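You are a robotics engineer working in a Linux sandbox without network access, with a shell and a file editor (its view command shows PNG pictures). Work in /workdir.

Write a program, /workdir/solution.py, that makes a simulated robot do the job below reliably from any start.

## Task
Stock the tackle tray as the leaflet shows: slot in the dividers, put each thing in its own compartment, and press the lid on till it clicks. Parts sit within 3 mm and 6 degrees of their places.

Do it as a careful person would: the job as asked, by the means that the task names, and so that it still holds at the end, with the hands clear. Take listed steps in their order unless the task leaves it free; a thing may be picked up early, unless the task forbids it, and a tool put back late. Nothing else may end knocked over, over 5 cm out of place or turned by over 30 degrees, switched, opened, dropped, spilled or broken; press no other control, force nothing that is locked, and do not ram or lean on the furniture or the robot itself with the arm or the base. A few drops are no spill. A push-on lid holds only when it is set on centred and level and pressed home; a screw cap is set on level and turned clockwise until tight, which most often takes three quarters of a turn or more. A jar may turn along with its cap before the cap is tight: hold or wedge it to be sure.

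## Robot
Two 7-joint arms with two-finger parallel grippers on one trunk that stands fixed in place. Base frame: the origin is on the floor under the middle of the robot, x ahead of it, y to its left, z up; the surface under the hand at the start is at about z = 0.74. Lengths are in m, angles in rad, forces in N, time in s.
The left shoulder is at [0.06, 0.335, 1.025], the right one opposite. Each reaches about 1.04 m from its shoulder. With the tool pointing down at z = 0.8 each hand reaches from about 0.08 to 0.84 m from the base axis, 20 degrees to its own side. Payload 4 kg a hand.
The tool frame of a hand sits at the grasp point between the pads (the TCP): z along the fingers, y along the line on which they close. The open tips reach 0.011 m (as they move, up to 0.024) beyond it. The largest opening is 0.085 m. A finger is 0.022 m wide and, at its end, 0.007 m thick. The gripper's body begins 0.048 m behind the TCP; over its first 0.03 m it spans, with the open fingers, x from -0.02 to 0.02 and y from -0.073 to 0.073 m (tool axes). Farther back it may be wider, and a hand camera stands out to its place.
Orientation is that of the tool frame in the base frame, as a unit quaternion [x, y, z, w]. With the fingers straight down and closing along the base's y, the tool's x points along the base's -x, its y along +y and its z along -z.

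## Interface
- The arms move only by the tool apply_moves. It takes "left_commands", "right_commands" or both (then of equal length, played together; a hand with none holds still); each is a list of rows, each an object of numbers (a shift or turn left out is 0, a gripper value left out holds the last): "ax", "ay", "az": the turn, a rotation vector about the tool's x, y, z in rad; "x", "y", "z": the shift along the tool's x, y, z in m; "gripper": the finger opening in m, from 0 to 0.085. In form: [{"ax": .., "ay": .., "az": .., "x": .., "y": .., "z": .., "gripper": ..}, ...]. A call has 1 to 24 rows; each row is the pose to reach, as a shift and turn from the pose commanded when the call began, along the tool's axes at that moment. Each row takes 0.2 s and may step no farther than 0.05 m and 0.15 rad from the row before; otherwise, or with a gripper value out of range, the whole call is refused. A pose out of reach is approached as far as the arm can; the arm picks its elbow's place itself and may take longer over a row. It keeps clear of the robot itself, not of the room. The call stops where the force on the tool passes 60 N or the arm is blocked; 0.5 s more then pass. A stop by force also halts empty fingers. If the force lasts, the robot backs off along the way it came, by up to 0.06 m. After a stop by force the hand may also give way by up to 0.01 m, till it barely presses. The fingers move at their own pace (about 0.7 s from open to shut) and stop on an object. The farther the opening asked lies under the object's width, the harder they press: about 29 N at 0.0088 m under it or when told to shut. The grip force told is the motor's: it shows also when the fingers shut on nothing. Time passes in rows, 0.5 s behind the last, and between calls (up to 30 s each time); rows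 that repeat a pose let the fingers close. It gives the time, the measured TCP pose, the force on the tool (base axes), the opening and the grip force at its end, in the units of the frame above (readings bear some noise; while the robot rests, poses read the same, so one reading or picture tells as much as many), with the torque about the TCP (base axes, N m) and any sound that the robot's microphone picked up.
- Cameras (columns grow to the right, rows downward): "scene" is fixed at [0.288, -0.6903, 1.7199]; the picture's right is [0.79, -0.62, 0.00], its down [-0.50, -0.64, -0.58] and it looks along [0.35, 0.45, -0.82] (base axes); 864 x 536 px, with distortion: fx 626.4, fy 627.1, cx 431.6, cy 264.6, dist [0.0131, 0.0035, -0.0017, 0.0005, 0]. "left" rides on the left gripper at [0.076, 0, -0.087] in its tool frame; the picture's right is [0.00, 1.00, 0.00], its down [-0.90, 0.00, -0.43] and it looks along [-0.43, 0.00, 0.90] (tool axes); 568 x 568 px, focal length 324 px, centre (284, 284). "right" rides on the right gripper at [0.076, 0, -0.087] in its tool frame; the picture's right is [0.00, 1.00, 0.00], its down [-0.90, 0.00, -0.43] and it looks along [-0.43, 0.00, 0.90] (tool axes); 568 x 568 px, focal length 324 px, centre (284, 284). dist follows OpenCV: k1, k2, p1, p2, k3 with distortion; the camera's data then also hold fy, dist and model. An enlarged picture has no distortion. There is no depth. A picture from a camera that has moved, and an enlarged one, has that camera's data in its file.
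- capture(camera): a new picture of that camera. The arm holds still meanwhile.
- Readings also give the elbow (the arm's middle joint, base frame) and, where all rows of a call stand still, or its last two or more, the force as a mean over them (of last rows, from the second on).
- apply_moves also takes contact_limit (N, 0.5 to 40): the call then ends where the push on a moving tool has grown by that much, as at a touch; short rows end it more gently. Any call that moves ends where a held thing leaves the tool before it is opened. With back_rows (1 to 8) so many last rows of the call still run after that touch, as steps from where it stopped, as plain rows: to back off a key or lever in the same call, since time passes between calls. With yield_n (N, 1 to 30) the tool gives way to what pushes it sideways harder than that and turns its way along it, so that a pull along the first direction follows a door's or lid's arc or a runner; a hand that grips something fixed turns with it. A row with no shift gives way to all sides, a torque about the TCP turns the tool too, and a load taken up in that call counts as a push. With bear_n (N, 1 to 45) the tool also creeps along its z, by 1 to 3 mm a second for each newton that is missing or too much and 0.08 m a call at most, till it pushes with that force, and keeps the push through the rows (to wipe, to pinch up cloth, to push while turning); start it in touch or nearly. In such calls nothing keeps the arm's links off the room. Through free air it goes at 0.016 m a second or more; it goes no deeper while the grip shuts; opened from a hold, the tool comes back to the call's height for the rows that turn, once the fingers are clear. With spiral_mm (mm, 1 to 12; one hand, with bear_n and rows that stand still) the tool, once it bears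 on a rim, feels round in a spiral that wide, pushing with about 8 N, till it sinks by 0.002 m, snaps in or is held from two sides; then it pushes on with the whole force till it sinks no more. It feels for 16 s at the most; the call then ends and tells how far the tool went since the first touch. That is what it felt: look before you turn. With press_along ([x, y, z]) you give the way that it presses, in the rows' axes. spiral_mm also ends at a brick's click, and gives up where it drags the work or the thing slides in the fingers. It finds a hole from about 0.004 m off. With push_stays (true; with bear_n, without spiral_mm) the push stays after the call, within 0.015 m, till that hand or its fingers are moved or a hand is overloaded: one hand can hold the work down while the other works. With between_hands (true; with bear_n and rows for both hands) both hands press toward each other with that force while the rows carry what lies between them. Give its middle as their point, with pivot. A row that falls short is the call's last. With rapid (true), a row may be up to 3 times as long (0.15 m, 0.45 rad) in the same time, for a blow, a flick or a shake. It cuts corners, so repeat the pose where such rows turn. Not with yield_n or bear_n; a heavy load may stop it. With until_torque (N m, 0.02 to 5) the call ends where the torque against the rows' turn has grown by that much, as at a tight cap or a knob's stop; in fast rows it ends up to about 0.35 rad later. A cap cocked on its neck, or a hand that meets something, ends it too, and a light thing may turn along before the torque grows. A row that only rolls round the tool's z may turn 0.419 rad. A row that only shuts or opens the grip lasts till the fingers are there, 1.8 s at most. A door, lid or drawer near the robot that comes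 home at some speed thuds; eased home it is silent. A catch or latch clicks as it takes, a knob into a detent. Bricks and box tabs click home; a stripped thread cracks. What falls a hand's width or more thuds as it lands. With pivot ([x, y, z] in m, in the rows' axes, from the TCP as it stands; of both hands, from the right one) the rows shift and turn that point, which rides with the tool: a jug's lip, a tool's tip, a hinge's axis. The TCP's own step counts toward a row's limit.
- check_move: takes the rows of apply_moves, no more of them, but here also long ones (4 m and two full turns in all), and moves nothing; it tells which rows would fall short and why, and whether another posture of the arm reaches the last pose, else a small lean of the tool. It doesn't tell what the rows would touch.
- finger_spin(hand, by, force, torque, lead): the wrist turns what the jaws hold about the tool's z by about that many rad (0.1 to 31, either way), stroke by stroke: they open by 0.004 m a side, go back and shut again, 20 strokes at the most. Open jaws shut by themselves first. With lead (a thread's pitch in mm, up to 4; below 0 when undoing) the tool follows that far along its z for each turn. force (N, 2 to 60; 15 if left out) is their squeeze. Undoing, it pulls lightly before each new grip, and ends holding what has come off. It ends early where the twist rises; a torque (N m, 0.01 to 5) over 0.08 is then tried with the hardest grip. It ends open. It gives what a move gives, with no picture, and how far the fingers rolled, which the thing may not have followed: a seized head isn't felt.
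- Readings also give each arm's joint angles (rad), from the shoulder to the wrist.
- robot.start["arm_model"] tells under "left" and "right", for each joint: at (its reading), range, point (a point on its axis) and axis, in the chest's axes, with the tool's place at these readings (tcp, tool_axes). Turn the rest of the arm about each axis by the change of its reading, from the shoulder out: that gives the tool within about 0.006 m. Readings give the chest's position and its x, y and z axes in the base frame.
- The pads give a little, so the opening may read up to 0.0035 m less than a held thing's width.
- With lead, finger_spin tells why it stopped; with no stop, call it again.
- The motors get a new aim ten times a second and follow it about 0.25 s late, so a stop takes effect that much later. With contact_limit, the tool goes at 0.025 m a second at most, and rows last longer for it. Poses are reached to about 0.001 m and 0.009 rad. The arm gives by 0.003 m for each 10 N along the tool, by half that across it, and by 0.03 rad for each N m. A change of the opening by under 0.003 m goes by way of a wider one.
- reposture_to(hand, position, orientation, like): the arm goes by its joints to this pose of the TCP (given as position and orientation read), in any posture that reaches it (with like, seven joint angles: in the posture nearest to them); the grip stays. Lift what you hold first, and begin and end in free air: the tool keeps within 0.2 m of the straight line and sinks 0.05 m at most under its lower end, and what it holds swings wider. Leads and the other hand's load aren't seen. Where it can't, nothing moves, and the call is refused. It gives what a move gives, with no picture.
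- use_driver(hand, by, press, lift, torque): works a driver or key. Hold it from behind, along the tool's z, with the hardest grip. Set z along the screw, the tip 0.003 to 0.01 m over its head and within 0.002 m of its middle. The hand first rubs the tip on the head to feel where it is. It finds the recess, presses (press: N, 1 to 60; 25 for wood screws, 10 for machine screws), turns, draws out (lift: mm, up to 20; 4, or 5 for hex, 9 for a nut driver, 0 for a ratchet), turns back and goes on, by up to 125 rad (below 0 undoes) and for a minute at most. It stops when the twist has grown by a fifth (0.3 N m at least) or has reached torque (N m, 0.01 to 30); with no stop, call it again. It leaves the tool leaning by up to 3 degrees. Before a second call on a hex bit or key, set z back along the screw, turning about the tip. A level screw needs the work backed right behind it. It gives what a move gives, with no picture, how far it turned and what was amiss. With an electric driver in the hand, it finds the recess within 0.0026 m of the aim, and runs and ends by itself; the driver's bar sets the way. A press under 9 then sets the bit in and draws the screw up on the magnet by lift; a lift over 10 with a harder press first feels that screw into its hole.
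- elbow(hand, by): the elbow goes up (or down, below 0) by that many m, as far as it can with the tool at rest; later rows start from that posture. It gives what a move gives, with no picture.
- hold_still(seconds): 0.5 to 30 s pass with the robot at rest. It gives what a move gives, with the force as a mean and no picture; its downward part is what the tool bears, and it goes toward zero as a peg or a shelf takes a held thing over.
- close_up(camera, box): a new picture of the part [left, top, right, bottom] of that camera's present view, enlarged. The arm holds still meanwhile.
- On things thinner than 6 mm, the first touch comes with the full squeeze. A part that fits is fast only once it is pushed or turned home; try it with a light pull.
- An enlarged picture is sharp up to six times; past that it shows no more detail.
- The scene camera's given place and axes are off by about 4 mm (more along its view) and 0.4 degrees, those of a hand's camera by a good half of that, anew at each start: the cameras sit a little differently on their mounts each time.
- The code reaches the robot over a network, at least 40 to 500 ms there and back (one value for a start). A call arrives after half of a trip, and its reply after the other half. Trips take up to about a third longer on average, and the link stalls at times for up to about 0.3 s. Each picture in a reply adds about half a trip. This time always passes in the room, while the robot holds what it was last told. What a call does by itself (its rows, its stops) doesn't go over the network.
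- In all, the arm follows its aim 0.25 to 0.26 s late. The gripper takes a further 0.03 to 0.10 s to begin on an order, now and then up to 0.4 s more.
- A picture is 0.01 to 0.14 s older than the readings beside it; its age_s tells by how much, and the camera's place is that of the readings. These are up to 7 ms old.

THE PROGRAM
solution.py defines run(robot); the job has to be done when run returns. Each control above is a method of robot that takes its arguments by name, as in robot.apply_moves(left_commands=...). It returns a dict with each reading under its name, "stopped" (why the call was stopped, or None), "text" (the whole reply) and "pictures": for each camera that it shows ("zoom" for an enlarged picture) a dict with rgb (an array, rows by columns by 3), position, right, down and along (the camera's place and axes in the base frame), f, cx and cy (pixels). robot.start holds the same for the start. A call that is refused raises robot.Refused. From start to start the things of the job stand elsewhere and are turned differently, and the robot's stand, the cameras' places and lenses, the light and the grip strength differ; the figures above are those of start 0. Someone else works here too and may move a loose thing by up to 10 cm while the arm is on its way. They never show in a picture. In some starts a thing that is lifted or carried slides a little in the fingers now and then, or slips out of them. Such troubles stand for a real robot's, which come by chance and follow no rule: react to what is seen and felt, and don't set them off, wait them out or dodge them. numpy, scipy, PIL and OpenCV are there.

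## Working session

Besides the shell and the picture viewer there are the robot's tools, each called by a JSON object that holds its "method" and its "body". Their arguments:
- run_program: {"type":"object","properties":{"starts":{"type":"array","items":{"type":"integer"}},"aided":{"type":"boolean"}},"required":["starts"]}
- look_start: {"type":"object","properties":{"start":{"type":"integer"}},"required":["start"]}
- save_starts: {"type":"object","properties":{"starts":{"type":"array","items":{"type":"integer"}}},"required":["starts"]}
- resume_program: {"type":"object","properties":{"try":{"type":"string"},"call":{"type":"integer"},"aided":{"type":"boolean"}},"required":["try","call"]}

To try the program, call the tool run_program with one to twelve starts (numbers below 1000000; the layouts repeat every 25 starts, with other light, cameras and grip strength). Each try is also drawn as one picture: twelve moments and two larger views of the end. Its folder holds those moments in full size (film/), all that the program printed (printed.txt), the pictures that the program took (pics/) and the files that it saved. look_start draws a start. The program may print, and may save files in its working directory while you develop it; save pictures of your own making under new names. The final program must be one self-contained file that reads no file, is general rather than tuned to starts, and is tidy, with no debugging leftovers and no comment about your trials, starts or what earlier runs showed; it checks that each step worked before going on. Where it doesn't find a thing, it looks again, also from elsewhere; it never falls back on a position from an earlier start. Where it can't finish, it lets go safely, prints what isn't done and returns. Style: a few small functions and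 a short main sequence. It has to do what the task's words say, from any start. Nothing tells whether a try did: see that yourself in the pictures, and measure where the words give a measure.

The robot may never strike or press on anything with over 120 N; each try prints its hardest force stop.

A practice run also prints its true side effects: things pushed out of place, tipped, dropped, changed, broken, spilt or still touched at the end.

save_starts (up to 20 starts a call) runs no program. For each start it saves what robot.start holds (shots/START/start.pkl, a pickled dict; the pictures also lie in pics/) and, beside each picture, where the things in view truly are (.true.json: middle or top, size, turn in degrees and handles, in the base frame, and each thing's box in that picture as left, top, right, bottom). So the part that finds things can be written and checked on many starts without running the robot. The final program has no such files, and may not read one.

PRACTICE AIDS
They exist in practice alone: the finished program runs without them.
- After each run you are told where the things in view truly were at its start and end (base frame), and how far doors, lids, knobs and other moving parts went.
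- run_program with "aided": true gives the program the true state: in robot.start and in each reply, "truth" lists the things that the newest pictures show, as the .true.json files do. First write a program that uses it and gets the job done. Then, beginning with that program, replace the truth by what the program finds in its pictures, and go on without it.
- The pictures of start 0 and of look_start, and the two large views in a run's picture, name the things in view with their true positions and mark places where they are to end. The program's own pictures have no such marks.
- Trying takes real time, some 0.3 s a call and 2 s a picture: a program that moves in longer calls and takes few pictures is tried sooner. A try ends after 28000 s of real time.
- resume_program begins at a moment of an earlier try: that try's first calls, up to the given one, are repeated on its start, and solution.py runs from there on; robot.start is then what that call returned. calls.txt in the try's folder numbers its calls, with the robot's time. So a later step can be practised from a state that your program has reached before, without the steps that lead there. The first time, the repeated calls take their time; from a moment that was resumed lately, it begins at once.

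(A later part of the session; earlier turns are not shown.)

```bash
cd /workdir && cat src/a_base.py
```

```text
"""Stock the tackle tray as the leaflet shows: dividers, then tackle, then the lid."""
import itertools
from contextlib import suppress
from copy import copy
from dataclasses import dataclass, replace

import cv2
import numpy as np
from scipy import ndimage
from scipy.optimize import least_squares
from scipy.spatial import ConvexHull
from scipy.spatial.transform import Rotation

# The robot (lengths in m, angles in rad).
SHOULDER = {"left": np.array([0.06, 0.335, 1.025]), "right": np.array([0.06, -0.335, 1.025])}
WRIST = 0.31                      # from the TCP back to the wrist
STRETCH = (0.30, 0.715)           # comfortable distances from shoulder to wrist
FULL_STRETCH = 0.724
POSTURE = [-0.58, 0.36, 0.0, 1.65, 0.0, 1.15, 0.0]      # joint angles of a parked arm
CAMERA = np.array([0.076, 0.0, -0.087])
CAMERA_TILT, FOCAL, SIDE = 0.445, 323.8, 568

# Heights of the table, the mat on it and the tray on that.
TABLE = 0.74
MAT = TABLE + 0.010
FLOOR = MAT + 0.004
RIM = MAT + 0.040
TRAVEL = RIM + 0.07

TOLERANCE = np.array([0.003, np.radians(6)])
X, Y, Z = np.eye(3)


class Trouble(Exception):
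    """A step did not go as planned."""


class Slip(Trouble):
    """What a hand held has left it."""


class Short(Trouble):
    """An arm could not reach the pose asked of it."""


# ---------------------------------------------------------------- geometry

def unit(v):
    return v / np.maximum(np.linalg.norm(v, axis=-1, keepdims=True), 1e-12)


def wrap(angle):
    return (angle + np.pi) % (2 * np.pi) - np.pi


def bearing(v):
    return np.arctan2(v[..., 1], v[..., 0])


def turn(vector):
    return Rotation.from_rotvec(vector).as_matrix()


def turn_of(matrix):
    return Rotation.from_matrix(matrix[:3, :3]).as_rotvec()


def swing(a, b):
    """The shortest turn that takes direction a to b, as a rotation vector."""
    axis = np.cross(a, b)
    return unit(axis) * np.arctan2(np.linalg.norm(axis), a @ b)


def frame(position=(0, 0, 0), axes=np.eye(3)):
    """A pose as a 4 x 4 matrix, or a stack of them."""
    pose = np.tile(np.eye(4), np.broadcast_shapes(np.shape(position)[:-1], np.shape(axes)[:-2]) + (1, 1))
    pose[..., :3, :3], pose[..., :3, 3] = axes, position
    return pose


def shifted(pose, by):
    return frame(by) @ pose


def nudged(pose, step):
    """The pose shifted by step[:3] and turned by step[3:], along its own axes."""
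    return pose @ frame(step[:3], turn(step[3:]))


def spun(pose, angle):
    """The pose, or poses, turned on the spot about the vertical."""
    return frame(pose[..., :3, 3], turn(angle * Z) @ pose[..., :3, :3])


def cocked(pose, corner, shift, tilt):
    """The pose tipped about one of its corners and shifted, along its own axes."""
    return pose @ frame(np.add(corner, shift), turn(tilt)) @ frame(np.negative(corner))


def between(a, b):
    """The step that nudges pose a to pose b."""
    relative = np.linalg.inv(a) @ b
    return np.r_[relative[:3, 3], turn_of(relative)]


def apart(a, b):
    """Distance and angle between two poses."""
    return np.linalg.norm(between(a, b).reshape(2, 3), axis=1)


def placed(pose, points):
    return np.asarray(points) @ pose[:3, :3].T + pose[:3, 3]


def attitude(heading, lean=(0, 0, 0)):
    """Tool axes: fingers down and camera toward heading, then all tipped by lean."""
    return turn(lean) @ turn(heading * Z) @ np.diag([1.0, -1.0, -1.0])


def box(low, high):
    return np.array(list(itertools.product(*zip(low, high))), float)


def tip_length(gap):
    """How far the finger tips reach beyond the TCP; they swing on an arc."""
    return np.sqrt(0.057 ** 2 - (gap / 2 - 0.005) ** 2) - 0.0326


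def pinch(point, axes, gap):
    """The tool pose that has the middle of the finger tips at the point."""
    return frame(point - tip_length(gap) * axes[..., 2], axes)


def low_corner(axes):
    """From the middle of a finger's tip to its lowest point."""
    return -0.011 * np.clip(8 * axes[..., 2:, 0], -1, 1) * axes[..., 0]


def hand_boxes(gap):
    """Boxes round a hand, in its tool frame: pads, their backs and the links, in pairs; then body and camera."""
    inner, tip = gap / 2, tip_length(gap)
    finger = [box((-0.011, inner, tip - 0.038), (0.011, inner + 0.007, tip)),
              box((-0.007, inner, tip - 0.038), (0.007, inner + 0.014, tip - 0.007)),
              np.r_[box((-0.014, inner, tip - 0.038), (0.014, inner + 0.024, 0))[::2],
                    box((-0.02, inner, -0.048), (0.02, 0.06 + 0.3 * inner, 0))[::2]]]
    return [part * [1, side, 1] for part in finger for side in (1, -1)] + [
        box((-0.038, -0.065, -0.16), (0.038, 0.065, -0.048)), box((-0.06, -0.03, -0.125), (0.1, 0.03, -0.075))]


# ---------------------------------------------------------------- pictures

class View:
    """A hand camera's picture, with the camera's mounting error and colour cast taken out."""

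    def __init__(self, picture, arm):
        axes = np.array([picture["right"], picture["down"], picture["along"]]).T
        self.given = frame(picture["position"], turn(turn_of(axes)))
        self.pose = nudged(self.given, arm.mount)
        self.rgb = picture["rgb"].astype(np.float32) / arm.cast
        self.grey = self.rgb.mean(2)
        self.focal = picture["f"]
        self.centre = np.array([picture["cx"], picture["cy"]]) - 0.5
        self.free = np.ones(self.rgb.shape[:2], np.uint8)
        self.free[max(0, int(self.centre[1] + 0.6 * self.focal)):] = 0
        self.hide(placed(arm.pose, hand_boxes(arm.gap)[:6]))
        self.hide(placed(arm.other.pose, hand_boxes(arm.other.gap)))
        self.free = cv2.erode(self.free, np.ones((int(self.focal / 80) + 3,) * 2), borderValue=0)

    def hide(self, boxes):
        for corners in boxes:
            if placed(np.linalg.inv(self.pose), corners)[:, 2].min() > 0.02:
                cv2.fillConvexPoly(self.free, cv2.convexHull(self.project(corners).astype(np.int32)), 0)

    def through(self, opening):
        """Only that part of the view which looks through an opening with these corners."""
        view = copy(self)
        view.free = self.free & cv2.fillConvexPoly(0 * self.free, cv2.convexHull(self.project(opening).astype(np.int32)), 1)
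        return view

    def project(self, points, camera=None):
        camera = self.pose if camera is None else camera
        local = (points - camera[:3, 3]) @ camera[:3, :3]
        return local[..., :2] / np.maximum(local[..., 2:], 1e-3) * self.focal + self.centre

    def shows(self, points):
        """Which points lie in the picture and not behind a hand."""
        return sample(self.free, self.project(points)) > 0

    def colours(self, points):
        return sample(self.rgb, self.project(points))


def sample(image, pixels):
    sheet = np.clip(pixels, -9, 9999).astype(np.float32).reshape(len(pixels), -1, 2)
    values = cv2.remap(image, sheet, None, cv2.INTER_LINEAR, borderMode=cv2.BORDER_REPLICATE)
    return values.reshape(pixels.shape[:-1] + image.shape[2:])


class Grid:
    """A level patch of the bench, cut into square cells."""

    def __init__(self, middle, half, cell=0.001):
        self.cell, self.corner = cell, np.asarray(middle[:2]) - half
        self.shape = tuple(np.round(2 * np.broadcast_to(half, 2) / cell).astype(int))

    def points(self, z, cells=None):
        cells = np.moveaxis(np.indices(self.shape), 0, -1) if cells is None else np.asarray(cells)
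        return np.concatenate([self.corner + cells * self.cell, np.full(cells.shape[:-1] + (1,), z)], -1)

    def cells(self, points):
        cells = np.round((points[..., :2] - self.corner) / self.cell).astype(np.int32)
        return np.clip(cells, 0, np.array(self.shape, np.int32) - 1)

    def read(self, image, points):
        return image[tuple(np.moveaxis(self.cells(points), -1, 0))]

    def fill(self, image, corners, value):
        return cv2.fillConvexPoly(image, cv2.convexHull(self.cells(corners)[:, ::-1].copy()), float(value))

    def picture(self, view, z):
        """The view as seen from straight above, true for height z, and where it is valid."""
        points = self.points(z)
        return view.colours(points), view.shows(points)


def find_blobs(view, mask, z, least):
    """Patches of a mask, of that area at least, as if they lay at height z: (pose, length)."""
    grid = Grid(view.pose[:3, 3], 0.35)
    points = grid.points(z)
    flat = (sample(mask, view.project(points)) > 0.5) & view.shows(points)
    blobs = []
    for contour in cv2.findContours(flat.T.astype(np.uint8), cv2.RETR_EXTERNAL, cv2.CHAIN_APPROX_SIMPLE)[0]:
        if cv2.contourArea(contour) * grid.cell ** 2 > least:
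            middle, sides, angle = cv2.minAreaRect(contour)
            pose = frame(grid.points(z, middle), turn(np.radians(angle + 90 * (sides[1] > sides[0])) * Z))
            blobs.append((pose, (max(sides) + 1) * grid.cell))
    return blobs


def find_pattern(grid, response, z, points, yaws):
    """The level pose at which the pattern of points best matches a response map, and how well."""
    half = np.linalg.norm(points[:, :2], axis=1).max() + 0.01
    patch, best = Grid((0, 0), half, grid.cell), (-1.0, None)
    response = np.pad(cv2.GaussianBlur(response.astype(np.float32), (0, 0), 1), patch.shape[0] // 2)
    for yaw in yaws:
        pattern = np.zeros(patch.shape, np.float32)
        pattern[tuple(patch.cells(points @ turn(yaw * Z).T).T)] = 1
        match = cv2.matchTemplate(response, pattern / pattern.sum(), cv2.TM_CCORR)
        if match.max() > best[0]:
            best = match.max(), frame(grid.points(z, np.unravel_index(match.argmax(), match.shape)), turn(yaw * Z))
    return best[::-1]


def find_edges(view, image, points, inward, reach):
    """Search across an outline for its edges; inward holds its normals in the picture.

    A grey image has to grow brighter inward; in a colour image any change counts.
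    Gives the edges' pixels and strengths."""
    scale = view.focal / np.linalg.norm(points.mean(0) - view.pose[:3, 3])
    span = max(2.0, reach * scale) + 1
    steps = np.arange(-span, span, 0.5)
    lines = view.project(points)[:, None] + inward[:, None] * steps[:, None]
    along = inward[:, None, ::-1] * [-1, 1]
    profile = np.mean([sample(image, lines + k * along) for k in (-2, -1, 0, 1, 2)], axis=0)
    slope = 2 * ndimage.gaussian_filter1d(profile, 1.5, axis=1, order=1, mode="nearest")
    slope = slope if slope.ndim == 2 else np.linalg.norm(slope, axis=2)
    peak = 1 + (slope * (1 - 0.6 * (steps / span) ** 2))[:, 1:-1].argmax(1)
    before, top, after = (slope[np.arange(len(peak)), peak + k] for k in (-1, 0, 1))
    offset = steps[peak] + 0.5 * np.clip(0.5 * (before - after) / np.minimum(before - 2 * top + after, -1e-9), -1, 1)
    return view.project(points) + inward * offset[:, None], top * view.shows(points)


def along_lines(lines, spacing):
    """Points along lines given as (start, end), and the lines' directions there."""
    rows = []
    for start, end in np.array(lines, float):
        count = max(2, round(np.linalg.norm(end - start) / spacing))
        rows += [(point, unit(end - start)) for point in np.linspace(start, end, count)]
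    return np.moveaxis(np.array(rows), 1, 0)


def match_strips(view, image, pose, strips, width, reach, least):
    """Pair the middles of level, bright strips with the picture: (view, points, pixels, normals)."""
    points, along = strips
    aside = np.cross(Z, along) * width / 2
    here = view.project(placed(pose, points))
    normal = unit(view.project(placed(pose, points + 1e-3 * along)) - here)[:, ::-1] * [1, -1]
    (one, rise), (other, fall) = (find_edges(view, image, placed(pose, points - k * aside), k * normal, reach) for k in (1, -1))
    expected = ((view.project(placed(pose, points + 2 * aside)) - here) * normal).sum(1)
    good = (np.minimum(rise, fall) > least) & (abs(((other - one) * normal).sum(1) - expected) < 1.5 + 0.3 * expected)
    return view, points[good], (one + other)[good] / 2, normal[good]


def outline(view, pose, shape, count=100):
    """Points evenly round a convex shape's silhouette, and the inward normals in the picture."""
    pixels = view.project(placed(pose, shape))
    hull = cv2.convexHull(pixels.astype(np.float32), returnPoints=False)[:, 0]
    hull = np.r_[hull, hull[0]]
    sides = np.diff(pixels[hull], axis=0)
    run = np.r_[0, np.cumsum(np.linalg.norm(sides, axis=1))]
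    at = (np.arange(count) + 0.5) / count * run[-1]
    points = np.stack([np.interp(at, run, shape[hull, k]) for k in range(3)], 1)
    return points, unit(sides[np.searchsorted(run, at) - 1])[:, ::-1] * [-1, 1]


def match_outline(view, image, pose, shape, reach, least):
    points, normal = outline(view, pose, shape)
    pixels, strength = find_edges(view, image, placed(pose, points), normal, reach)
    return view, points[strength > least], pixels[strength > least], normal[strength > least]


def misfit(matches, pose, mount=None):
    """How far, in mm, each matched point lies from its edge."""
    parts = []
    for view, points, pixels, normal in matches:
        camera = view.pose if mount is None else nudged(view.given, mount)
        points = placed(pose, points)
        size = 1000 * np.linalg.norm(points - view.pose[:3, 3], axis=1) / view.focal
        parts.append(((view.project(points, camera) - pixels) * normal).sum(1) * size)
    return np.concatenate(parts)


def solve(errors, leeway, reach):
    """Robust least squares for a step whose entries are expected to be of about the size leeway."""
    leeway, scale = np.asarray(leeway, float), 250 * reach

    def softened(x):
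        e = errors(x * leeway) / scale
        return np.r_[np.sign(e) * np.sqrt(np.log1p(e * e)), x]

    return least_squares(softened, np.zeros(len(leeway)), method="lm", max_nfev=12 * len(leeway), xtol=1e-4).x * leeway


def fit_pose(match, views, pose, leeway, reaches):
    """Draw a pose onto the edges that match() finds; gives it and the number of points that fit."""
    for reach in reaches:
        matches = [match(view, pose, reach) for view in views]
        pose = nudged(pose, solve(lambda step: misfit(matches, nudged(pose, step)), leeway, reach))
    return pose, (abs(misfit(matches, pose)) < 0.6).sum() / len(views)


# ---------------------------------------------------------------- arms

class Arm:
    def __init__(self, robot, side):
        self.robot, self.side, self.shoulder, self.other = robot, side, SHOULDER[side], None
        self.mount, self.cast = np.zeros(6), np.ones(3, np.float32)
        self.read(robot.start)
        self.aim = self.pose
        self.taken_at = self.opening = None       # the tool's pose and opening as it took what it holds

    def read(self, reply):
        self.reply = reply
        self.pose = frame(reply[self.side + "_position"], Rotation.from_quat(reply[self.side + "_orientation"]).as_matrix())
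        self.gap = reply[self.side + "_finger_gap"]
        self.force = np.array(reply[self.side + "_contact_force"])

    def wrist(self, pose):
        """The wrist's place, from the shoulder."""
        return pose[..., :3, 3] - WRIST * pose[..., :3, 2] - self.shoulder

    def roll(self, pose):
        """About how far the wrist is rolled: the tool's heading, counted from straight out."""
        heading = np.arctan2(pose[..., 1, 0] + pose[..., 0, 1], pose[..., 0, 0] - pose[..., 1, 1])
        return wrap(heading - bearing(self.wrist(pose)))

    def angles(self, pose, roll=0.0):
        """Heading and lean of a tool pose, the heading unwound so that the wrist is rolled by about roll."""
        return np.r_[bearing(self.wrist(pose)) + roll + wrap(self.roll(pose) - roll), swing(-Z, pose[:3, 2])]

    def stretch(self, pose):
        return np.linalg.norm(self.wrist(pose), axis=-1)

    def reaches(self, pose, most=STRETCH[1]):
        return (STRETCH[0] < self.stretch(pose)) & (self.stretch(pose) < most) & (abs(self.roll(pose)) < 2.6)

    def serves(self, pose):
        """Whether the arm reaches the pose and the way down to it, at full stretch if need be."""
        return self.reaches(pose, FULL_STRETCH) & self.reaches(shifted(pose, 0.06 * Z), FULL_STRETCH)

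    def eased(self, pose):
        """The pose, leaning outward as far as reach demands."""
        leans = np.outer(np.arange(0, 1, 0.02), unit(np.cross(pose[:3, 3] - self.shoulder, Z)))
        poses = frame(pose[:3, 3], turn(leans) @ pose[:3, :3])
        return poses[(self.stretch(poses) < STRETCH[1]).argmax()]

    def path(self, goals, pace):
        """Poses, a row apart, that lead through the goals without winding the wrist past its stop."""
        roll = self.reply[self.side + "_joint angles"][6] * (0.5 if self.side == "right" else -0.5)
        here, poses = np.r_[self.aim[:3, 3], self.angles(self.aim, roll)], []
        for goal in goals:
            there = np.r_[goal[:3, 3], self.angles(goal)]
            way = there - here
            rows = int(max(np.linalg.norm(way[:3]) / pace, (abs(way[3]) + np.linalg.norm(way[4:])) / min(0.145, 25 * pace))) + 1
            poses += [frame(s[:3], attitude(s[3], s[4:])) for s in np.linspace(here, there, rows + 1)[1:]]
            here = there
        return poses

    def play(self, poses, gap=None, **options):
        """Send poses as rows; tells whether they all ran without a stop."""
        for first in range(0, len(poses), 24):
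            part = poses[first:first + 24]
            rows = [dict(zip(("x", "y", "z", "ax", "ay", "az"), between(self.aim, pose).tolist())) for pose in part]
            if gap is not None:
                rows[0]["gripper"] = float(gap)
            self.read(self.robot.apply_moves(**{self.side + "_commands": rows}, **options))
            if "out of reach" in self.reply["text"] and (apart(self.pose, part[-1]) > (0.003, 0.02)).any() and not self.reply["stopped"]:
                self.aim = self.pose
                print('  short',extra(self),self.reply[self.side + "_joint angles"])
                raise Short(f"the {self.side} arm fell short")
            if self.reply["stopped"]:
                self.aim = self.pose
                if "left the tool" in self.reply["stopped"] and self.taken_at is not None:
                    self.taken_at = None
                    raise Slip("what was held slipped out")
                return False
            self.aim = part[-1]
        return True

    def move(self, *goals, gap=None, pace=0.04, rest=1):
        while not self.play(self.path(goals, pace) + [goals[-1]] * rest, gap):
            if "left the tool" not in self.reply["stopped"]:       # which is also said of a thing that was only touched
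                raise Trouble(self.reply["stopped"])

    def feel(self, *goals, limit=4.0, pace=0.005):
        """Move gently until something is touched; tells whether the last goal was reached."""
        return self.play(self.path(goals, pace), contact_limit=limit)

    def lower(self, goal, beyond):
        """Go down by touch to the goal or a little beyond, checking an early touch; gives the height left."""
        for limit in (2.5, 3, 3.5):
            if self.feel(shifted(goal, -beyond * Z), limit=limit, pace=0.003) or (self.pose - goal)[2, 3] < 0.001:
                break
        return (self.pose - goal)[2, 3]

    def travel(self, goal, gap=None):
        """Rise, cross above everything on the bench and come to the goal."""
        if (apart(self.aim, goal) < 1e-4).all():
            return
        over = [self.eased(shifted(pose, (TRAVEL - pose[2, 3]) * Z)) for pose in (self.aim, goal) if pose[2, 3] < TRAVEL]
        if self.aim[2, 3] < TRAVEL - 0.01 and gap is not None:
            self.move(over.pop(0), rest=0)
        self.move(*over, goal, gap=gap)

    def home_in(self, goal, within=0.0006):
        """Work off the little that friction leaves between the tool and its goal."""
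        for _ in range(4):
            self.aim = self.pose
            if np.linalg.norm((self.pose - goal)[:2, 3]) < within:
                return
            self.move(goal, pace=0.005)

    def slide(self, goal):
        """Bear down on what the tool touches, and move level to the goal."""
        for _ in range(4):
            path = self.path([shifted(goal, (self.aim - goal)[2, 3] * Z)], 0.002)
            self.play(([self.aim] * 6 + path + path[-1:] * 2)[:24], bear_n=3.0, press_along=(-self.aim[2, :3]).tolist())
            self.aim = self.pose
            print('  slid',(self.pose-goal)[:3,3]*1e3,self.force,extra(self))
            if np.linalg.norm((self.pose - goal)[:2, 3]) < 0.0006 and len(path) < 19:
                return

    def grip(self, gap):
        self.play([self.aim] * 2, gap)

    def take(self, goal, width, flat=False):
        """Go the last of the way by touch and shut the fingers on something of that width."""
        if not (self.feel(goal, limit=2, pace=0.001) if flat else self.feel(goal)):
            print('  touched',(self.pose-goal)[:3,3]*1e3,self.force,self.gap)
            if apart(self.pose, goal)[0] > 0.006:
                raise Trouble("the fingers met something")
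            swing_out = tip_length(width) - tip_length(self.gap)       # the tips need this room as they shut
            self.move(nudged(self.aim, [0, 0, min(0, 0.0007 - swing_out), 0, 0, 0]))
        self.opening, least = self.gap, width - 0.003 if flat else 0.6 * width
        self.grip(least - 0.008 if flat else 0)
        self.aim = self.taken_at = self.pose
        if flat: print('  shut',(self.pose-goal)[:3,3]*1e3,self.force,self.gap)
        if not least < self.gap < width + 0.004:
            self.release(self.opening)
            raise Trouble("the fingers took no proper hold")

    def release(self, gap):
        """Open the fingers that far and draw them back."""
        self.grip(gap)
        print('  released',gap,self.gap)
        self.taken_at = None
        back = nudged(self.aim, [0, 0, -0.015, 0, 0, 0])
        self.move(back, shifted(back, 0.025 * Z), pace=0.006, rest=0)

    def put_back(self):
        """Set down whatever is still held where it was taken."""
        if self.taken_at is not None and self.gap > 0.001:
            if apart(self.pose, self.taken_at)[0] > 0.003:
                self.travel(shifted(self.taken_at, 0.03 * Z))
                self.feel(self.taken_at)
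            self.release(self.opening)
        self.taken_at = None

    def flipped(self):
        """Whether the shoulder or the wrist is in its other posture, in which the arm cannot move freely."""
        angles = self.reply[self.side + "_joint angles"]
        return (abs(angles[0]) > 1 and angles[1] < 0) or abs(angles[4]) > 1.9 or angles[5] < 0

    def park(self):
        spot = self.shoulder * [0, 1.7, 0] + [0.42, 0, 0.98]
        axes = attitude(bearing(spot - self.shoulder))
        with suppress(Short):
            self.travel(frame(spot, axes))
        if self.flipped() or apart(self.pose, frame(spot, axes))[1] > 0.05:
            print('  REPOSTURE',self.side,self.reply[self.side + "_joint angles"])
            self.read(self.robot.reposture_to(hand=self.side, position=spot.tolist(), like=POSTURE,
                                              orientation=Rotation.from_matrix(axes).as_quat().tolist()))
            self.aim = self.pose

    def snap(self, point=None, size=None):
        """A picture from where the hand is; enlarged to a field of that size round the point, if given."""
        if point is None:
            return View(self.robot.capture(camera=self.side)["pictures"][self.side], self)
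        local = turn(CAMERA_TILT * Y) @ (placed(np.linalg.inv(self.pose), point) - CAMERA)
        half = int(np.clip(FOCAL * size / 2 * np.linalg.norm(local) / local[2] ** 2, 48, SIDE / 2))
        column, row = np.clip(SIDE / 2 + FOCAL * np.array([local[1], -local[0]]) / local[2], half, SIDE - half).astype(int).tolist()
        reply = self.robot.close_up(camera=self.side, box=[column - half, row - half, column + half, row + half])
        return View(reply["pictures"]["zoom"], self)

    def face(self, point, distance, twist=0.0, slant=0.0):
        """Point the camera at the point, slanting that much from the vertical along the heading.

        The heading is twist from straight out. Where reach demands it, the hand leans."""
        if self.flipped():
            self.park()
        out = unit((point - self.shoulder) * [1, 1, 0])
        for lean in sorted(np.arange(-1.2, 0.6, 0.04), key=abs):
            axes = turn(lean * np.cross(Z, out)) @ attitude(bearing(out) + twist) @ turn((CAMERA_TILT + slant) * Y)
            sight = axes @ turn(-CAMERA_TILT * Y) @ Z
            near = point - axes @ CAMERA
            pose = frame(near - sight * max(distance, (near[2] - TRAVEL) / sight[2]), axes)
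            if self.reaches(pose):
                return self.travel(pose, gap=0.085)
        raise Trouble(f"the {self.side} arm cannot look there")
```

```bash
cd /workdir && cat src/c_div.py src/g_lid.py
```

```text
# ---------------------------------------------------------------- dividers

DIVIDER_HALF = np.array([0.02865, 0.001, 0.017])
DIVIDER = box(-DIVIDER_HALF, DIVIDER_HALF)
DIVIDER_TOP = along_lines([[(-0.026, 0, 0.017), (0.026, 0, 0.017)]], 0.002)
HOLDER = box((-0.021, -0.011, 0), (0.021, 0.011, 0))                                   # in which one stands in the rack
RACK_SPOTS = [(-0.17, 0), (-0.17, -0.11), (-0.17, 0.11), (-0.17, -0.2)]                # to look at, from the tray
TRAY_SPOTS = [(-0.03, 0.06), (0.03, -0.06)]
SLOTS = [(-1, 2), (-1, 1), (0, 1), (-1, 0), (1, 0), (-1, -1), (0, -1), (-1, -2)]      # lane, slot
FLIPS = frame(axes=turn(np.pi * np.eye(4, 3)))                                         # turns that leave one as it is
UPRIGHTS = FLIPS @ frame(axes=turn(np.pi / 2 * X))


def slot_place(lane, slot):
    return frame((lane * LANE, slot * SLOT, FLOOR + DIVIDER_HALF[2] - RIM))


def orange(rgb):
    red, green, blue = np.moveaxis(cv2.GaussianBlur(rgb, (0, 0), 0.8), -1, 0)
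    return ((red > 2.0 * green + 4) & (red > 2.5 * blue) & (green > blue + 0.05 * red)).astype(np.float32)


def match_divider(view, pose, reach):
    if reach > 0.0015:
        return match_outline(view, orange(view.rgb), pose, DIVIDER, reach, 0.15)
    return match_outline(view, view.rgb, pose, DIVIDER, reach, 4)


def match_divider_top(view, pose, reach):
    return match_strips(view, view.rgb[..., 0].copy(), pose, DIVIDER_TOP, 0.002, reach, 2)


def spot_dividers(bench, view):
    """Rough poses of the dividers that stand outside the tray."""
    return [frame(pose[:3, 3] * [1, 1, 0] + (MAT + DIVIDER_HALF[2]) * Z, turn(wrap(2 * bearing(pose[:, 0])) / 2 * Z))
            for pose, length in find_blobs(view, orange(view.rgb), MAT + 0.022, 3e-5) if 0.045 < length < 0.09 and not bench.in_tray(pose)]


def fit_divider_top(view, pose):
    pose, count = fit_pose(match_divider_top, [view], pose, LEVEL, (0.005, 0.002))
    return pose if count > 12 else None


def standing_dividers(bench):
    """Look along the rack and give the poses of the dividers that seem to stand in it, from the left."""
    for x, y in RACK_SPOTS:
        bench.right.face(placed(bench.tray, (x, y, 0)), 0.22, slant=-0.2)
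        view, standing = bench.right.snap(), []
        for rough in spot_dividers(bench, view) + bench.rack:
            pose = fit_divider_top(view, rough)
            for known in (standing, bench.rack):
                if pose is not None and all(apart(pose, other)[0] > 0.015 for other in known):
                    known.append(pose)
        yield from sorted(standing, key=lambda pose: -pose[1, 3])


def top_holds(bench, place):
    """The tool's poses in the frame of a divider whose top it pinches, leaning at least as reach to the place demands."""
    holds = pinch(0.003 * Z, attitude(0, np.outer(np.arange(0, 0.6, 0.03), -Y)), 0)
    return holds[bench.right.reaches(shifted(bench.tray @ place @ holds, 0.07 * Z)).argmax():]


def end_holds():
    """The same with the fingers' corners on a divider's ends, leaning so that the hand can turn it from flat to upright."""
    axes = attitude(np.pi / 2, np.outer(np.linspace(0.7, 0.98, 5), X))
    return pinch([0, 0.003, DIVIDER_HALF[2] - 0.005] - 0.011 * axes[:, :, 0], axes, PLATE.width)


def edge_holds(across, play):
    """The tool's poses in a lying divider's frame that pinch it across, within some play about its middle.

    Only the corners of leaning pads reach so low."""
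    angles = itertools.product(play * np.array([0, -11, 11]), np.outer((-1, 1), (0.58, 0.68, 0.8, 0.95)).flat)
    axes = Rotation.from_euler("ZY", list(angles)).as_matrix() @ attitude(0)
    corners = np.outer(sorted(np.linspace(-play, play, 9), key=abs), X)
    holds = pinch(corners[:, None] - low_corner(axes), axes, np.linalg.norm(across))
    return frame(axes=turn(swing(Y, across))) @ np.concatenate(holds)


def take_from_rack(bench, hold):
    """Take the next divider that a close look shows standing in the rack; tells whether there was one."""
    arm = bench.right
    for rough in standing_dividers(bench):
        arm.travel(shifted(rough @ hold, 0.04 * Z), gap=0.016)
        pose = fit_divider_top(arm.snap(rough[:3, 3], 0.09), rough)
        if pose is None: print('  NOT CONFIRMED',show(rough),len(LOG)-1)
        if pose is not None:
            arm.move(shifted(pose @ hold, 0.02 * Z))
            arm.home_in(shifted(pose @ hold, 0.02 * Z))
            arm.take(pose @ hold, 2 * DIVIDER_HALF[1])
            print('  took',show(pose),round(arm.gap*1e3,1),between(pose@hold,arm.pose)*1e3)
            return True
    return False


def find_stray(tackle, slotted, spots):
    """A divider that has fallen, or None. Its compartment is the stretch of lane that the slotted ones leave it."""
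    bench = tackle.bench
    for spot in spots:
        bench.watch(bench.left)
        bench.right.face(placed(bench.tray, (*spot, 0)), 0.3, slant=-0.2)
        view, inside, others = bench.right.snap(), spot in TRAY_SPOTS, [bench.tray @ slot_place(*where) for where in slotted]
        view.hide([placed(other, DIVIDER * [1, 3, 1]) for other in others])
        mask = paint_map(view.rgb, "peach", 1) if inside else orange(view.rgb)      # it looks paler in the white tray
        for pose, length in find_blobs(view, mask, MAT + 0.012, 1e-4):
            stray = Thing("fallen divider", PLATE, "peach" if inside else "orange", 0, (0, 0), pose, doubted=True)
            if (0.033 < length < 0.09 and bench.in_tray(pose) == inside and tackle.inspect(stray)
                    and all(apart(stray.pose, other)[0] > 0.003 for other in others)):
                x, y = between(bench.tray, stray.pose)[:2] / (LANE, SLOT)
                stray.lane, ends = round(x), sorted([-3, 3] + [slot for lane, slot in slotted if lane == round(x)])
                stray.span = next((span for span in zip(ends, ends[1:]) if span[0] < y < span[1] and abs(x) < 1.5), (0, 0))
                return stray
    return None


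def best_pinch(arm, relief, poses, width):
    """The easiest of these pinches on a fallen divider, as a move that has no end yet."""
    gap, barred = max(width + 0.006, 0.016), ~arm.serves(poses) | (abs(poses[:, 2, 1]) > 0.65)
    costs = np.dot((1000, 100), relief.sweep(poses, gap, width)) + 3 * awkwardness(arm, poses) + 100 * barred
    return Move(costs.min(), arm, gap, poses[costs.argmin()], None)


def best_hold(arm, relief, pose, tops):
    """The easiest hold with which a divider that lies so can go into its slot: (move, hold, width).

    Pads that come askew onto its faces set it straight as they shut."""
    ways = [(hold, 2 * DIVIDER_HALF[1], skew) for hold in tops[::3] for skew in np.linspace(-0.45, 0.45, 7)]
    found = []
    for hold, width, skew in ways + [(hold, PLATE.width, 0) for hold in end_holds()]:
        move = best_pinch(arm, relief, cocked(pose @ UPRIGHTS, 0.01 * Z, 0, skew * X) @ hold, width)
        found.append((move.cost + 12 * hold[2, 2] + 20 * skew ** 2, move, hold, width))
    return min(found, key=lambda way: way[0])[1:]


def bring_into_clear(tackle, stray, relief):
    """Lift a fallen divider by its edges and lay it on the open mat, or else draw it to where there is more room."""
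    arm, diagonal, ways = tackle.bench.right, np.ptp(PLATE.hull, axis=0) * [1, 1, 0], []
    for across, play in ((diagonal * Y, 0.011), (diagonal * X, 0.011), (diagonal * [1, 0.96, 0], 0)):
        width = np.linalg.norm(across)
        ways.append((best_pinch(arm, relief, np.concatenate(stray.pose @ FLIPS[:, None] @ edge_holds(across, play)), width), width))
    move, width = min(ways, key=lambda way: way[0].cost + 4 * (way[1] > 1.1 * PLATE.width))
    print('  lift',round(move.cost,1),width,att(move.pick))
    if move.cost < 6 + 2 * stray.moves:
        beds = frame(relief.free_spot() + 0.002 * Z, turn(np.outer(np.arange(12) * np.pi / 12, Z)))
        puts = [best_pinch(arm, relief, bed @ FLIPS @ np.linalg.inv(stray.pose) @ move.pick, width) for bed in beds]
        move.put = puts[np.argmin([put.cost + best_hold(arm, relief, bed, [])[0].cost for put, bed in zip(puts, beds)])].pick
        print('  put',att(move.put))
        carry(tackle.bench, stray, replace(move, pick=move.pick @ frame(0.004 * Z)), width)
    else:
        drag(tackle, stray, stray if tackle.bench.in_tray(stray.pose) else None)


def take_stray(tackle, stray, tops):
    """Take a fallen divider, bringing it into the clear first if need be; gives the hold."""
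    for stray.moves in range(4):
        if abs(stray.pose[2, 2]) > 0.996:       # it lies flat, and both fingers have to reach the ground
            stray.pose = frame(stray.pose[:3, 3], turn(bearing(stray.pose[:, 0]) * Z))
        relief = Relief(tackle, stray)
        move, hold, width = best_hold(tackle.bench.right, relief, stray.pose, tops)
        print('  fallen',round(move.cost,1),width,att(move.pick))
        if move.cost < 13 + 2 * stray.moves:
            pick_up(tackle.bench, stray, move, width)
            return hold @ np.linalg.inv(move.pick) @ move.arm.pose if width == PLATE.width else hold
        bring_into_clear(tackle, stray, relief)
        if not tackle.inspect(stray):
            break
    raise Trouble("the fallen divider could not be taken")


def measure_hold(bench, hold, by_ends):
    """The tool's pose in the frame of the divider that it holds, as the cameras see it."""
    arm = bench.right
    pose = arm.pose @ np.linalg.inv(hold)
    views = bench.two_views(arm, pose[:3, 3], 0.1)
    leeway = [0.001, 0.001, 0.005, 0.05, 0.1, 0.03] if by_ends else [0.005, 0.0001, 0.005, 0.002, 0.1, 0.002]
    pose, count = fit_pose(match_divider, views[1:], pose, leeway, (0.008, 0.004, 0.002, 0.0006, 0.0006))
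    if by_ends:                   # it may also have tipped between the pads, which the hand's own camera shows
        pose, _ = fit_pose(match_divider, views, pose, leeway, (0.0015, 0.0015, 0.0006))
    print('  in hand',between(arm.pose @ np.linalg.inv(hold),pose)*1e3,count,[v.n for v in views],'tray',show(bench.tray))
    if count < 40:
        raise Trouble("the divider is not in the fingers")
    return np.linalg.inv(pose) @ arm.pose


def enter_slot(bench, place, hold, by_ends):
    """Dip one corner of the held divider into its groove, and level it so that the other follows."""
    arm = bench.right

    def at(x, z, tilt=0.0):
        return cocked(bench.tray @ place, -DIVIDER_HALF * [1, 0, 1], (x, 0, z), -tilt * Y) @ hold

    bench.watch(arm.other)
    arm.travel(at(0.0012, 0.052, 0.14))
    for _ in range(5):
        arm.move(at(0.0012, 0.052, 0.14), at(0.0012, 0.042, 0.14), pace=0.005)
        believed, hold = hold, measure_hold(bench, hold, by_ends)
        if by_ends and apart(believed, hold)[1] > 0.06:
            continue
        arm.home_in(at(0.0012, 0.04, 0.14))
        if (arm.feel(at(0.0012, 0.04, 0.14), at(0.0012, 0.0325, 0.14), limit=3, pace=0.001)
                and arm.feel(at(-0.001, 0.0325, 0.14), at(-0.0012, 0.031), at(-0.0007, 0.027), limit=6, pace=0.001)
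                and (by_ends or push_home(arm, at(-0.0007, 0)))):
            return arm.release(arm.gap + 0.01)
        print('  BLOCKED',(arm.pose-at(0,0))[:3,3]*1e3,extra(arm))
        arm.move(shifted(arm.aim, (at(0, 0.045) - arm.aim)[2, 3] * Z), pace=0.005, rest=0)
    raise Trouble("the divider does not go into its slot")


def push_home(arm, home):
    """Push a divider down its grooves; tells whether the tool got to the pose at which it stands on the floor."""
    for limit in (8, 15):
        arm.feel(shifted(home, -0.005 * Z), limit=limit, pace=0.003)
        print('  seat',(arm.pose-home)[:3,3]*1e3,extra(arm))
        if (arm.pose - home)[2, 3] < 0.0015 + limit / 15000:
            return True
    return False


def press_down(bench, place):
    """Press home a divider that was let go at the top of its grooves."""
    arm, home = bench.right, bench.tray @ place @ pinch(DIVIDER_HALF * Z, attitude(np.pi / 2), 0.01)
    arm.travel(shifted(arm.eased(home), 0.035 * Z), gap=0.01)
    push_home(arm, arm.eased(home))
    arm.face(home[:3, 3], 0.15)


def is_slotted(bench, place):
    """Whether a divider stands in the place, as the right hand's camera sees it from where it is."""
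    view = bench.right.snap()
    bench.tray = bench.refit_tray(view)
    pose = fit_divider_top(view, bench.tray @ place)
    print('  check',view.n,None if pose is None else between(bench.tray @ place,pose)*1e3)
    return pose is not None and (apart(pose, bench.tray @ place) < TOLERANCE).all()


def slot_divider(tackle, count):
    """Put the next divider into its slot, so many being in already."""
    bench, place, stray = tackle.bench, slot_place(*SLOTS[count]), None
    tops = top_holds(bench, place)
    print('divider',count)
    bench.watch(bench.left)
    if bench.upset:               # one that slipped may have dropped into its slot, or be in the way in the tray
        bench.right.face((bench.tray @ place)[:3, 3], 0.15)
        if is_slotted(bench, place):
            return
        stray = find_stray(tackle, SLOTS[:count], TRAY_SPOTS)
    if stray is None and take_from_rack(bench, tops[0]):
        hold = tops[0]
    else:
        tackle.chart()
        stray = stray or find_stray(tackle, SLOTS[:count], RACK_SPOTS + TRAY_SPOTS + BESIDE_TRAY[:4])
        if stray is None:
            raise Trouble("no divider was found")
        hold = take_stray(tackle, stray, tops)
    by_ends = bench.right.gap > DIVIDER_HALF[0]
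    enter_slot(bench, place, hold, by_ends)
    if by_ends:
        press_down(bench, place)
    if not is_slotted(bench, place):
        raise Trouble("the divider does not stand in its slot")
# ---------------------------------------------------------------- the lid
# Its frame lies in the middle of the underside of its skirt, with y along the handle.

LID_HALF, LID_TOP, HANDLE_TOP = np.array([0.0944, 0.1394]), 0.0098, 0.028
LID_CORNERS = np.c_[LID_HALF * [(1, 1), (-1, 1), (-1, -1), (1, -1)], [LID_TOP] * 4]
LID_FRAME = along_lines([(0.98 * a + 0.02 * b, 0.02 * a + 0.98 * b) for a, b in zip(LID_CORNERS, np.roll(LID_CORNERS, 1, 0))], 0.004)
LID = box((*-LID_HALF - 0.0013, 0), (*LID_HALF + 0.0013, LID_TOP))
LID_PLACE = frame(-0.007 * Z)
HANDLE = along_lines([[(x, -0.03, HANDLE_TOP), (x, 0.03, HANDLE_TOP)] for x in (-0.003, 0, 0.003)], 0.004)


def navy(rgb):
    """How much bluer than the mat and the wood each pixel is."""
    red, green, blue = np.moveaxis(rgb, -1, 0)
    return np.maximum(100 * (blue - np.maximum(red, 0.5 * (red + green))) / (cv2.blur(green, (15, 15)) + 15), 0)


def match_lid(view, pose, reach):
    return match_strips(view, navy(view.rgb), pose, LID_FRAME, 0.0026, reach, 1.0)


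def match_lid_outline(view, pose, reach):
    return match_outline(view, navy(view.rgb), pose, LID, reach, 1.0)


def fit_lid(views, pose):
    leeway = [0.007] * 3 + [0.05] * 3
    pose, count = fit_pose(match_lid, views, pose, leeway, (0.01, 0.005, 0.002))
    print('  lid',[v.n for v in views],show(pose),count)
    if count < 50:
        raise Trouble("the lid is not where it was")
    return fit_pose(match_lid_outline, views, pose, leeway, (0.003, 0.001))[0]


def spot_lid(view, z):
    grid = Grid(view.pose[:3, 3], 0.4, 0.002)
    points = grid.points(z + LID_TOP)
    response = np.minimum(sample(navy(view.rgb), view.project(points)) / 20, 1) * view.shows(points)
    response = cv2.morphologyEx(response, cv2.MORPH_TOPHAT, np.ones((13, 13)))
    return find_pattern(grid, response, z, np.r_[LID_FRAME[0], HANDLE[0]], np.radians(np.arange(-90, 90, 1.5)))


def find_lid(bench):
    arm = bench.right
    for x, y in ((-0.1, -0.36), (-0.05, -0.1), (-0.1, -0.55), (0.05, -0.4)):
        arm.face(placed(bench.tray, (x, y, 0)), 0.34, slant=-0.2)
        view = arm.snap()
        pose, score = max((spot_lid(view, z) for z in np.linspace(MAT, RIM, 3)), key=lambda found: found[1])
        print('  spot lid',show(pose),score)
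        if score > 0.25:
            views = []
            for twist in (1.2, -1.2):
                arm.face(pose[:3, 3], 0.28, twist, -0.35)
                views.append(arm.snap())
            return fit_lid(views, pose)
    raise Trouble("the lid was not found")


def take_lid(bench):
    """Pinch the lid's handle; gives the tool's pose in the lid's frame."""
    arm, hold = bench.right, pinch(0.0135 * Z, attitude(-np.pi / 2), 0.014)
    pose = find_lid(bench)
    grasp = min((nudged(pose @ hold, [0, 0, 0, 0, 0, half]) for half in (0, np.pi)), key=lambda grasp: abs(arm.roll(grasp)))
    arm.travel(shifted(grasp, 0.025 * Z), gap=0.04)
    arm.home_in(shifted(grasp, 0.025 * Z))
    view = arm.snap()
    print('  handle',np.median(sample(navy(view.rgb), view.project(placed(pose, HANDLE[0])))))
    if np.median(sample(navy(view.rgb), view.project(placed(pose, HANDLE[0])))) < 12:
        raise Trouble("the lid has moved")
    arm.take(grasp, 0.014)
    return hold


def set_lid_on(bench, hold):
    """Lower the lid, centred and level, until its skirt is round the rim."""
    arm = bench.right
    arm.travel(bench.tray @ frame(0.03 * Z) @ hold)
    for aside in 0.0012 * np.array([0 * X, 0 * X, Y, -Y, X, -X]):
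        arm.move(bench.tray @ frame(0.012 * Z) @ hold, pace=0.005)
        expected = arm.pose @ np.linalg.inv(hold)
        hold = np.linalg.inv(fit_lid(bench.two_views(arm, expected[:3, 3], 0.3), expected)) @ arm.pose
        print('  in hand',between(expected,arm.pose @ np.linalg.inv(hold))*1e3)
        above = bench.tray @ frame(aside + 0.005 * Z) @ hold
        arm.home_in(above, 0.0004)
        arm.feel(above, shifted(above, -0.02 * Z), limit=5, pace=0.001)
        print('  set',(arm.pose - bench.tray @ hold)[:3, 3]*1e3,extra(arm))
        if (arm.pose - bench.tray @ hold)[2, 3] < -0.0045:
            return
    raise Trouble("the lid does not go over the rim")


def close_lid(bench):
    arm = bench.right
    print('lid')
    bench.watch(arm.other)
    set_lid_on(bench, take_lid(bench))
    for force in (22, 30, 38):
        arm.feel(shifted(arm.aim, -0.02 * Z), limit=force, pace=0.001)
        print('  press',force,arm.pose[:3,3]*1e3,extra(arm))
        if clicked := any(sound in arm.reply["text"] for sound in ("snap", "click")):
            break
    arm.release(0.04)
    pose = fit_lid(bench.two_views(arm, bench.tray[:3, 3], 0.3), bench.tray @ LID_PLACE)
    print('  end',between(bench.tray @ LID_PLACE,pose)*1e3)
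    if not clicked or (apart(pose, bench.tray @ LID_PLACE) > TOLERANCE).any():
        raise Trouble("the lid has not clicked home")
```

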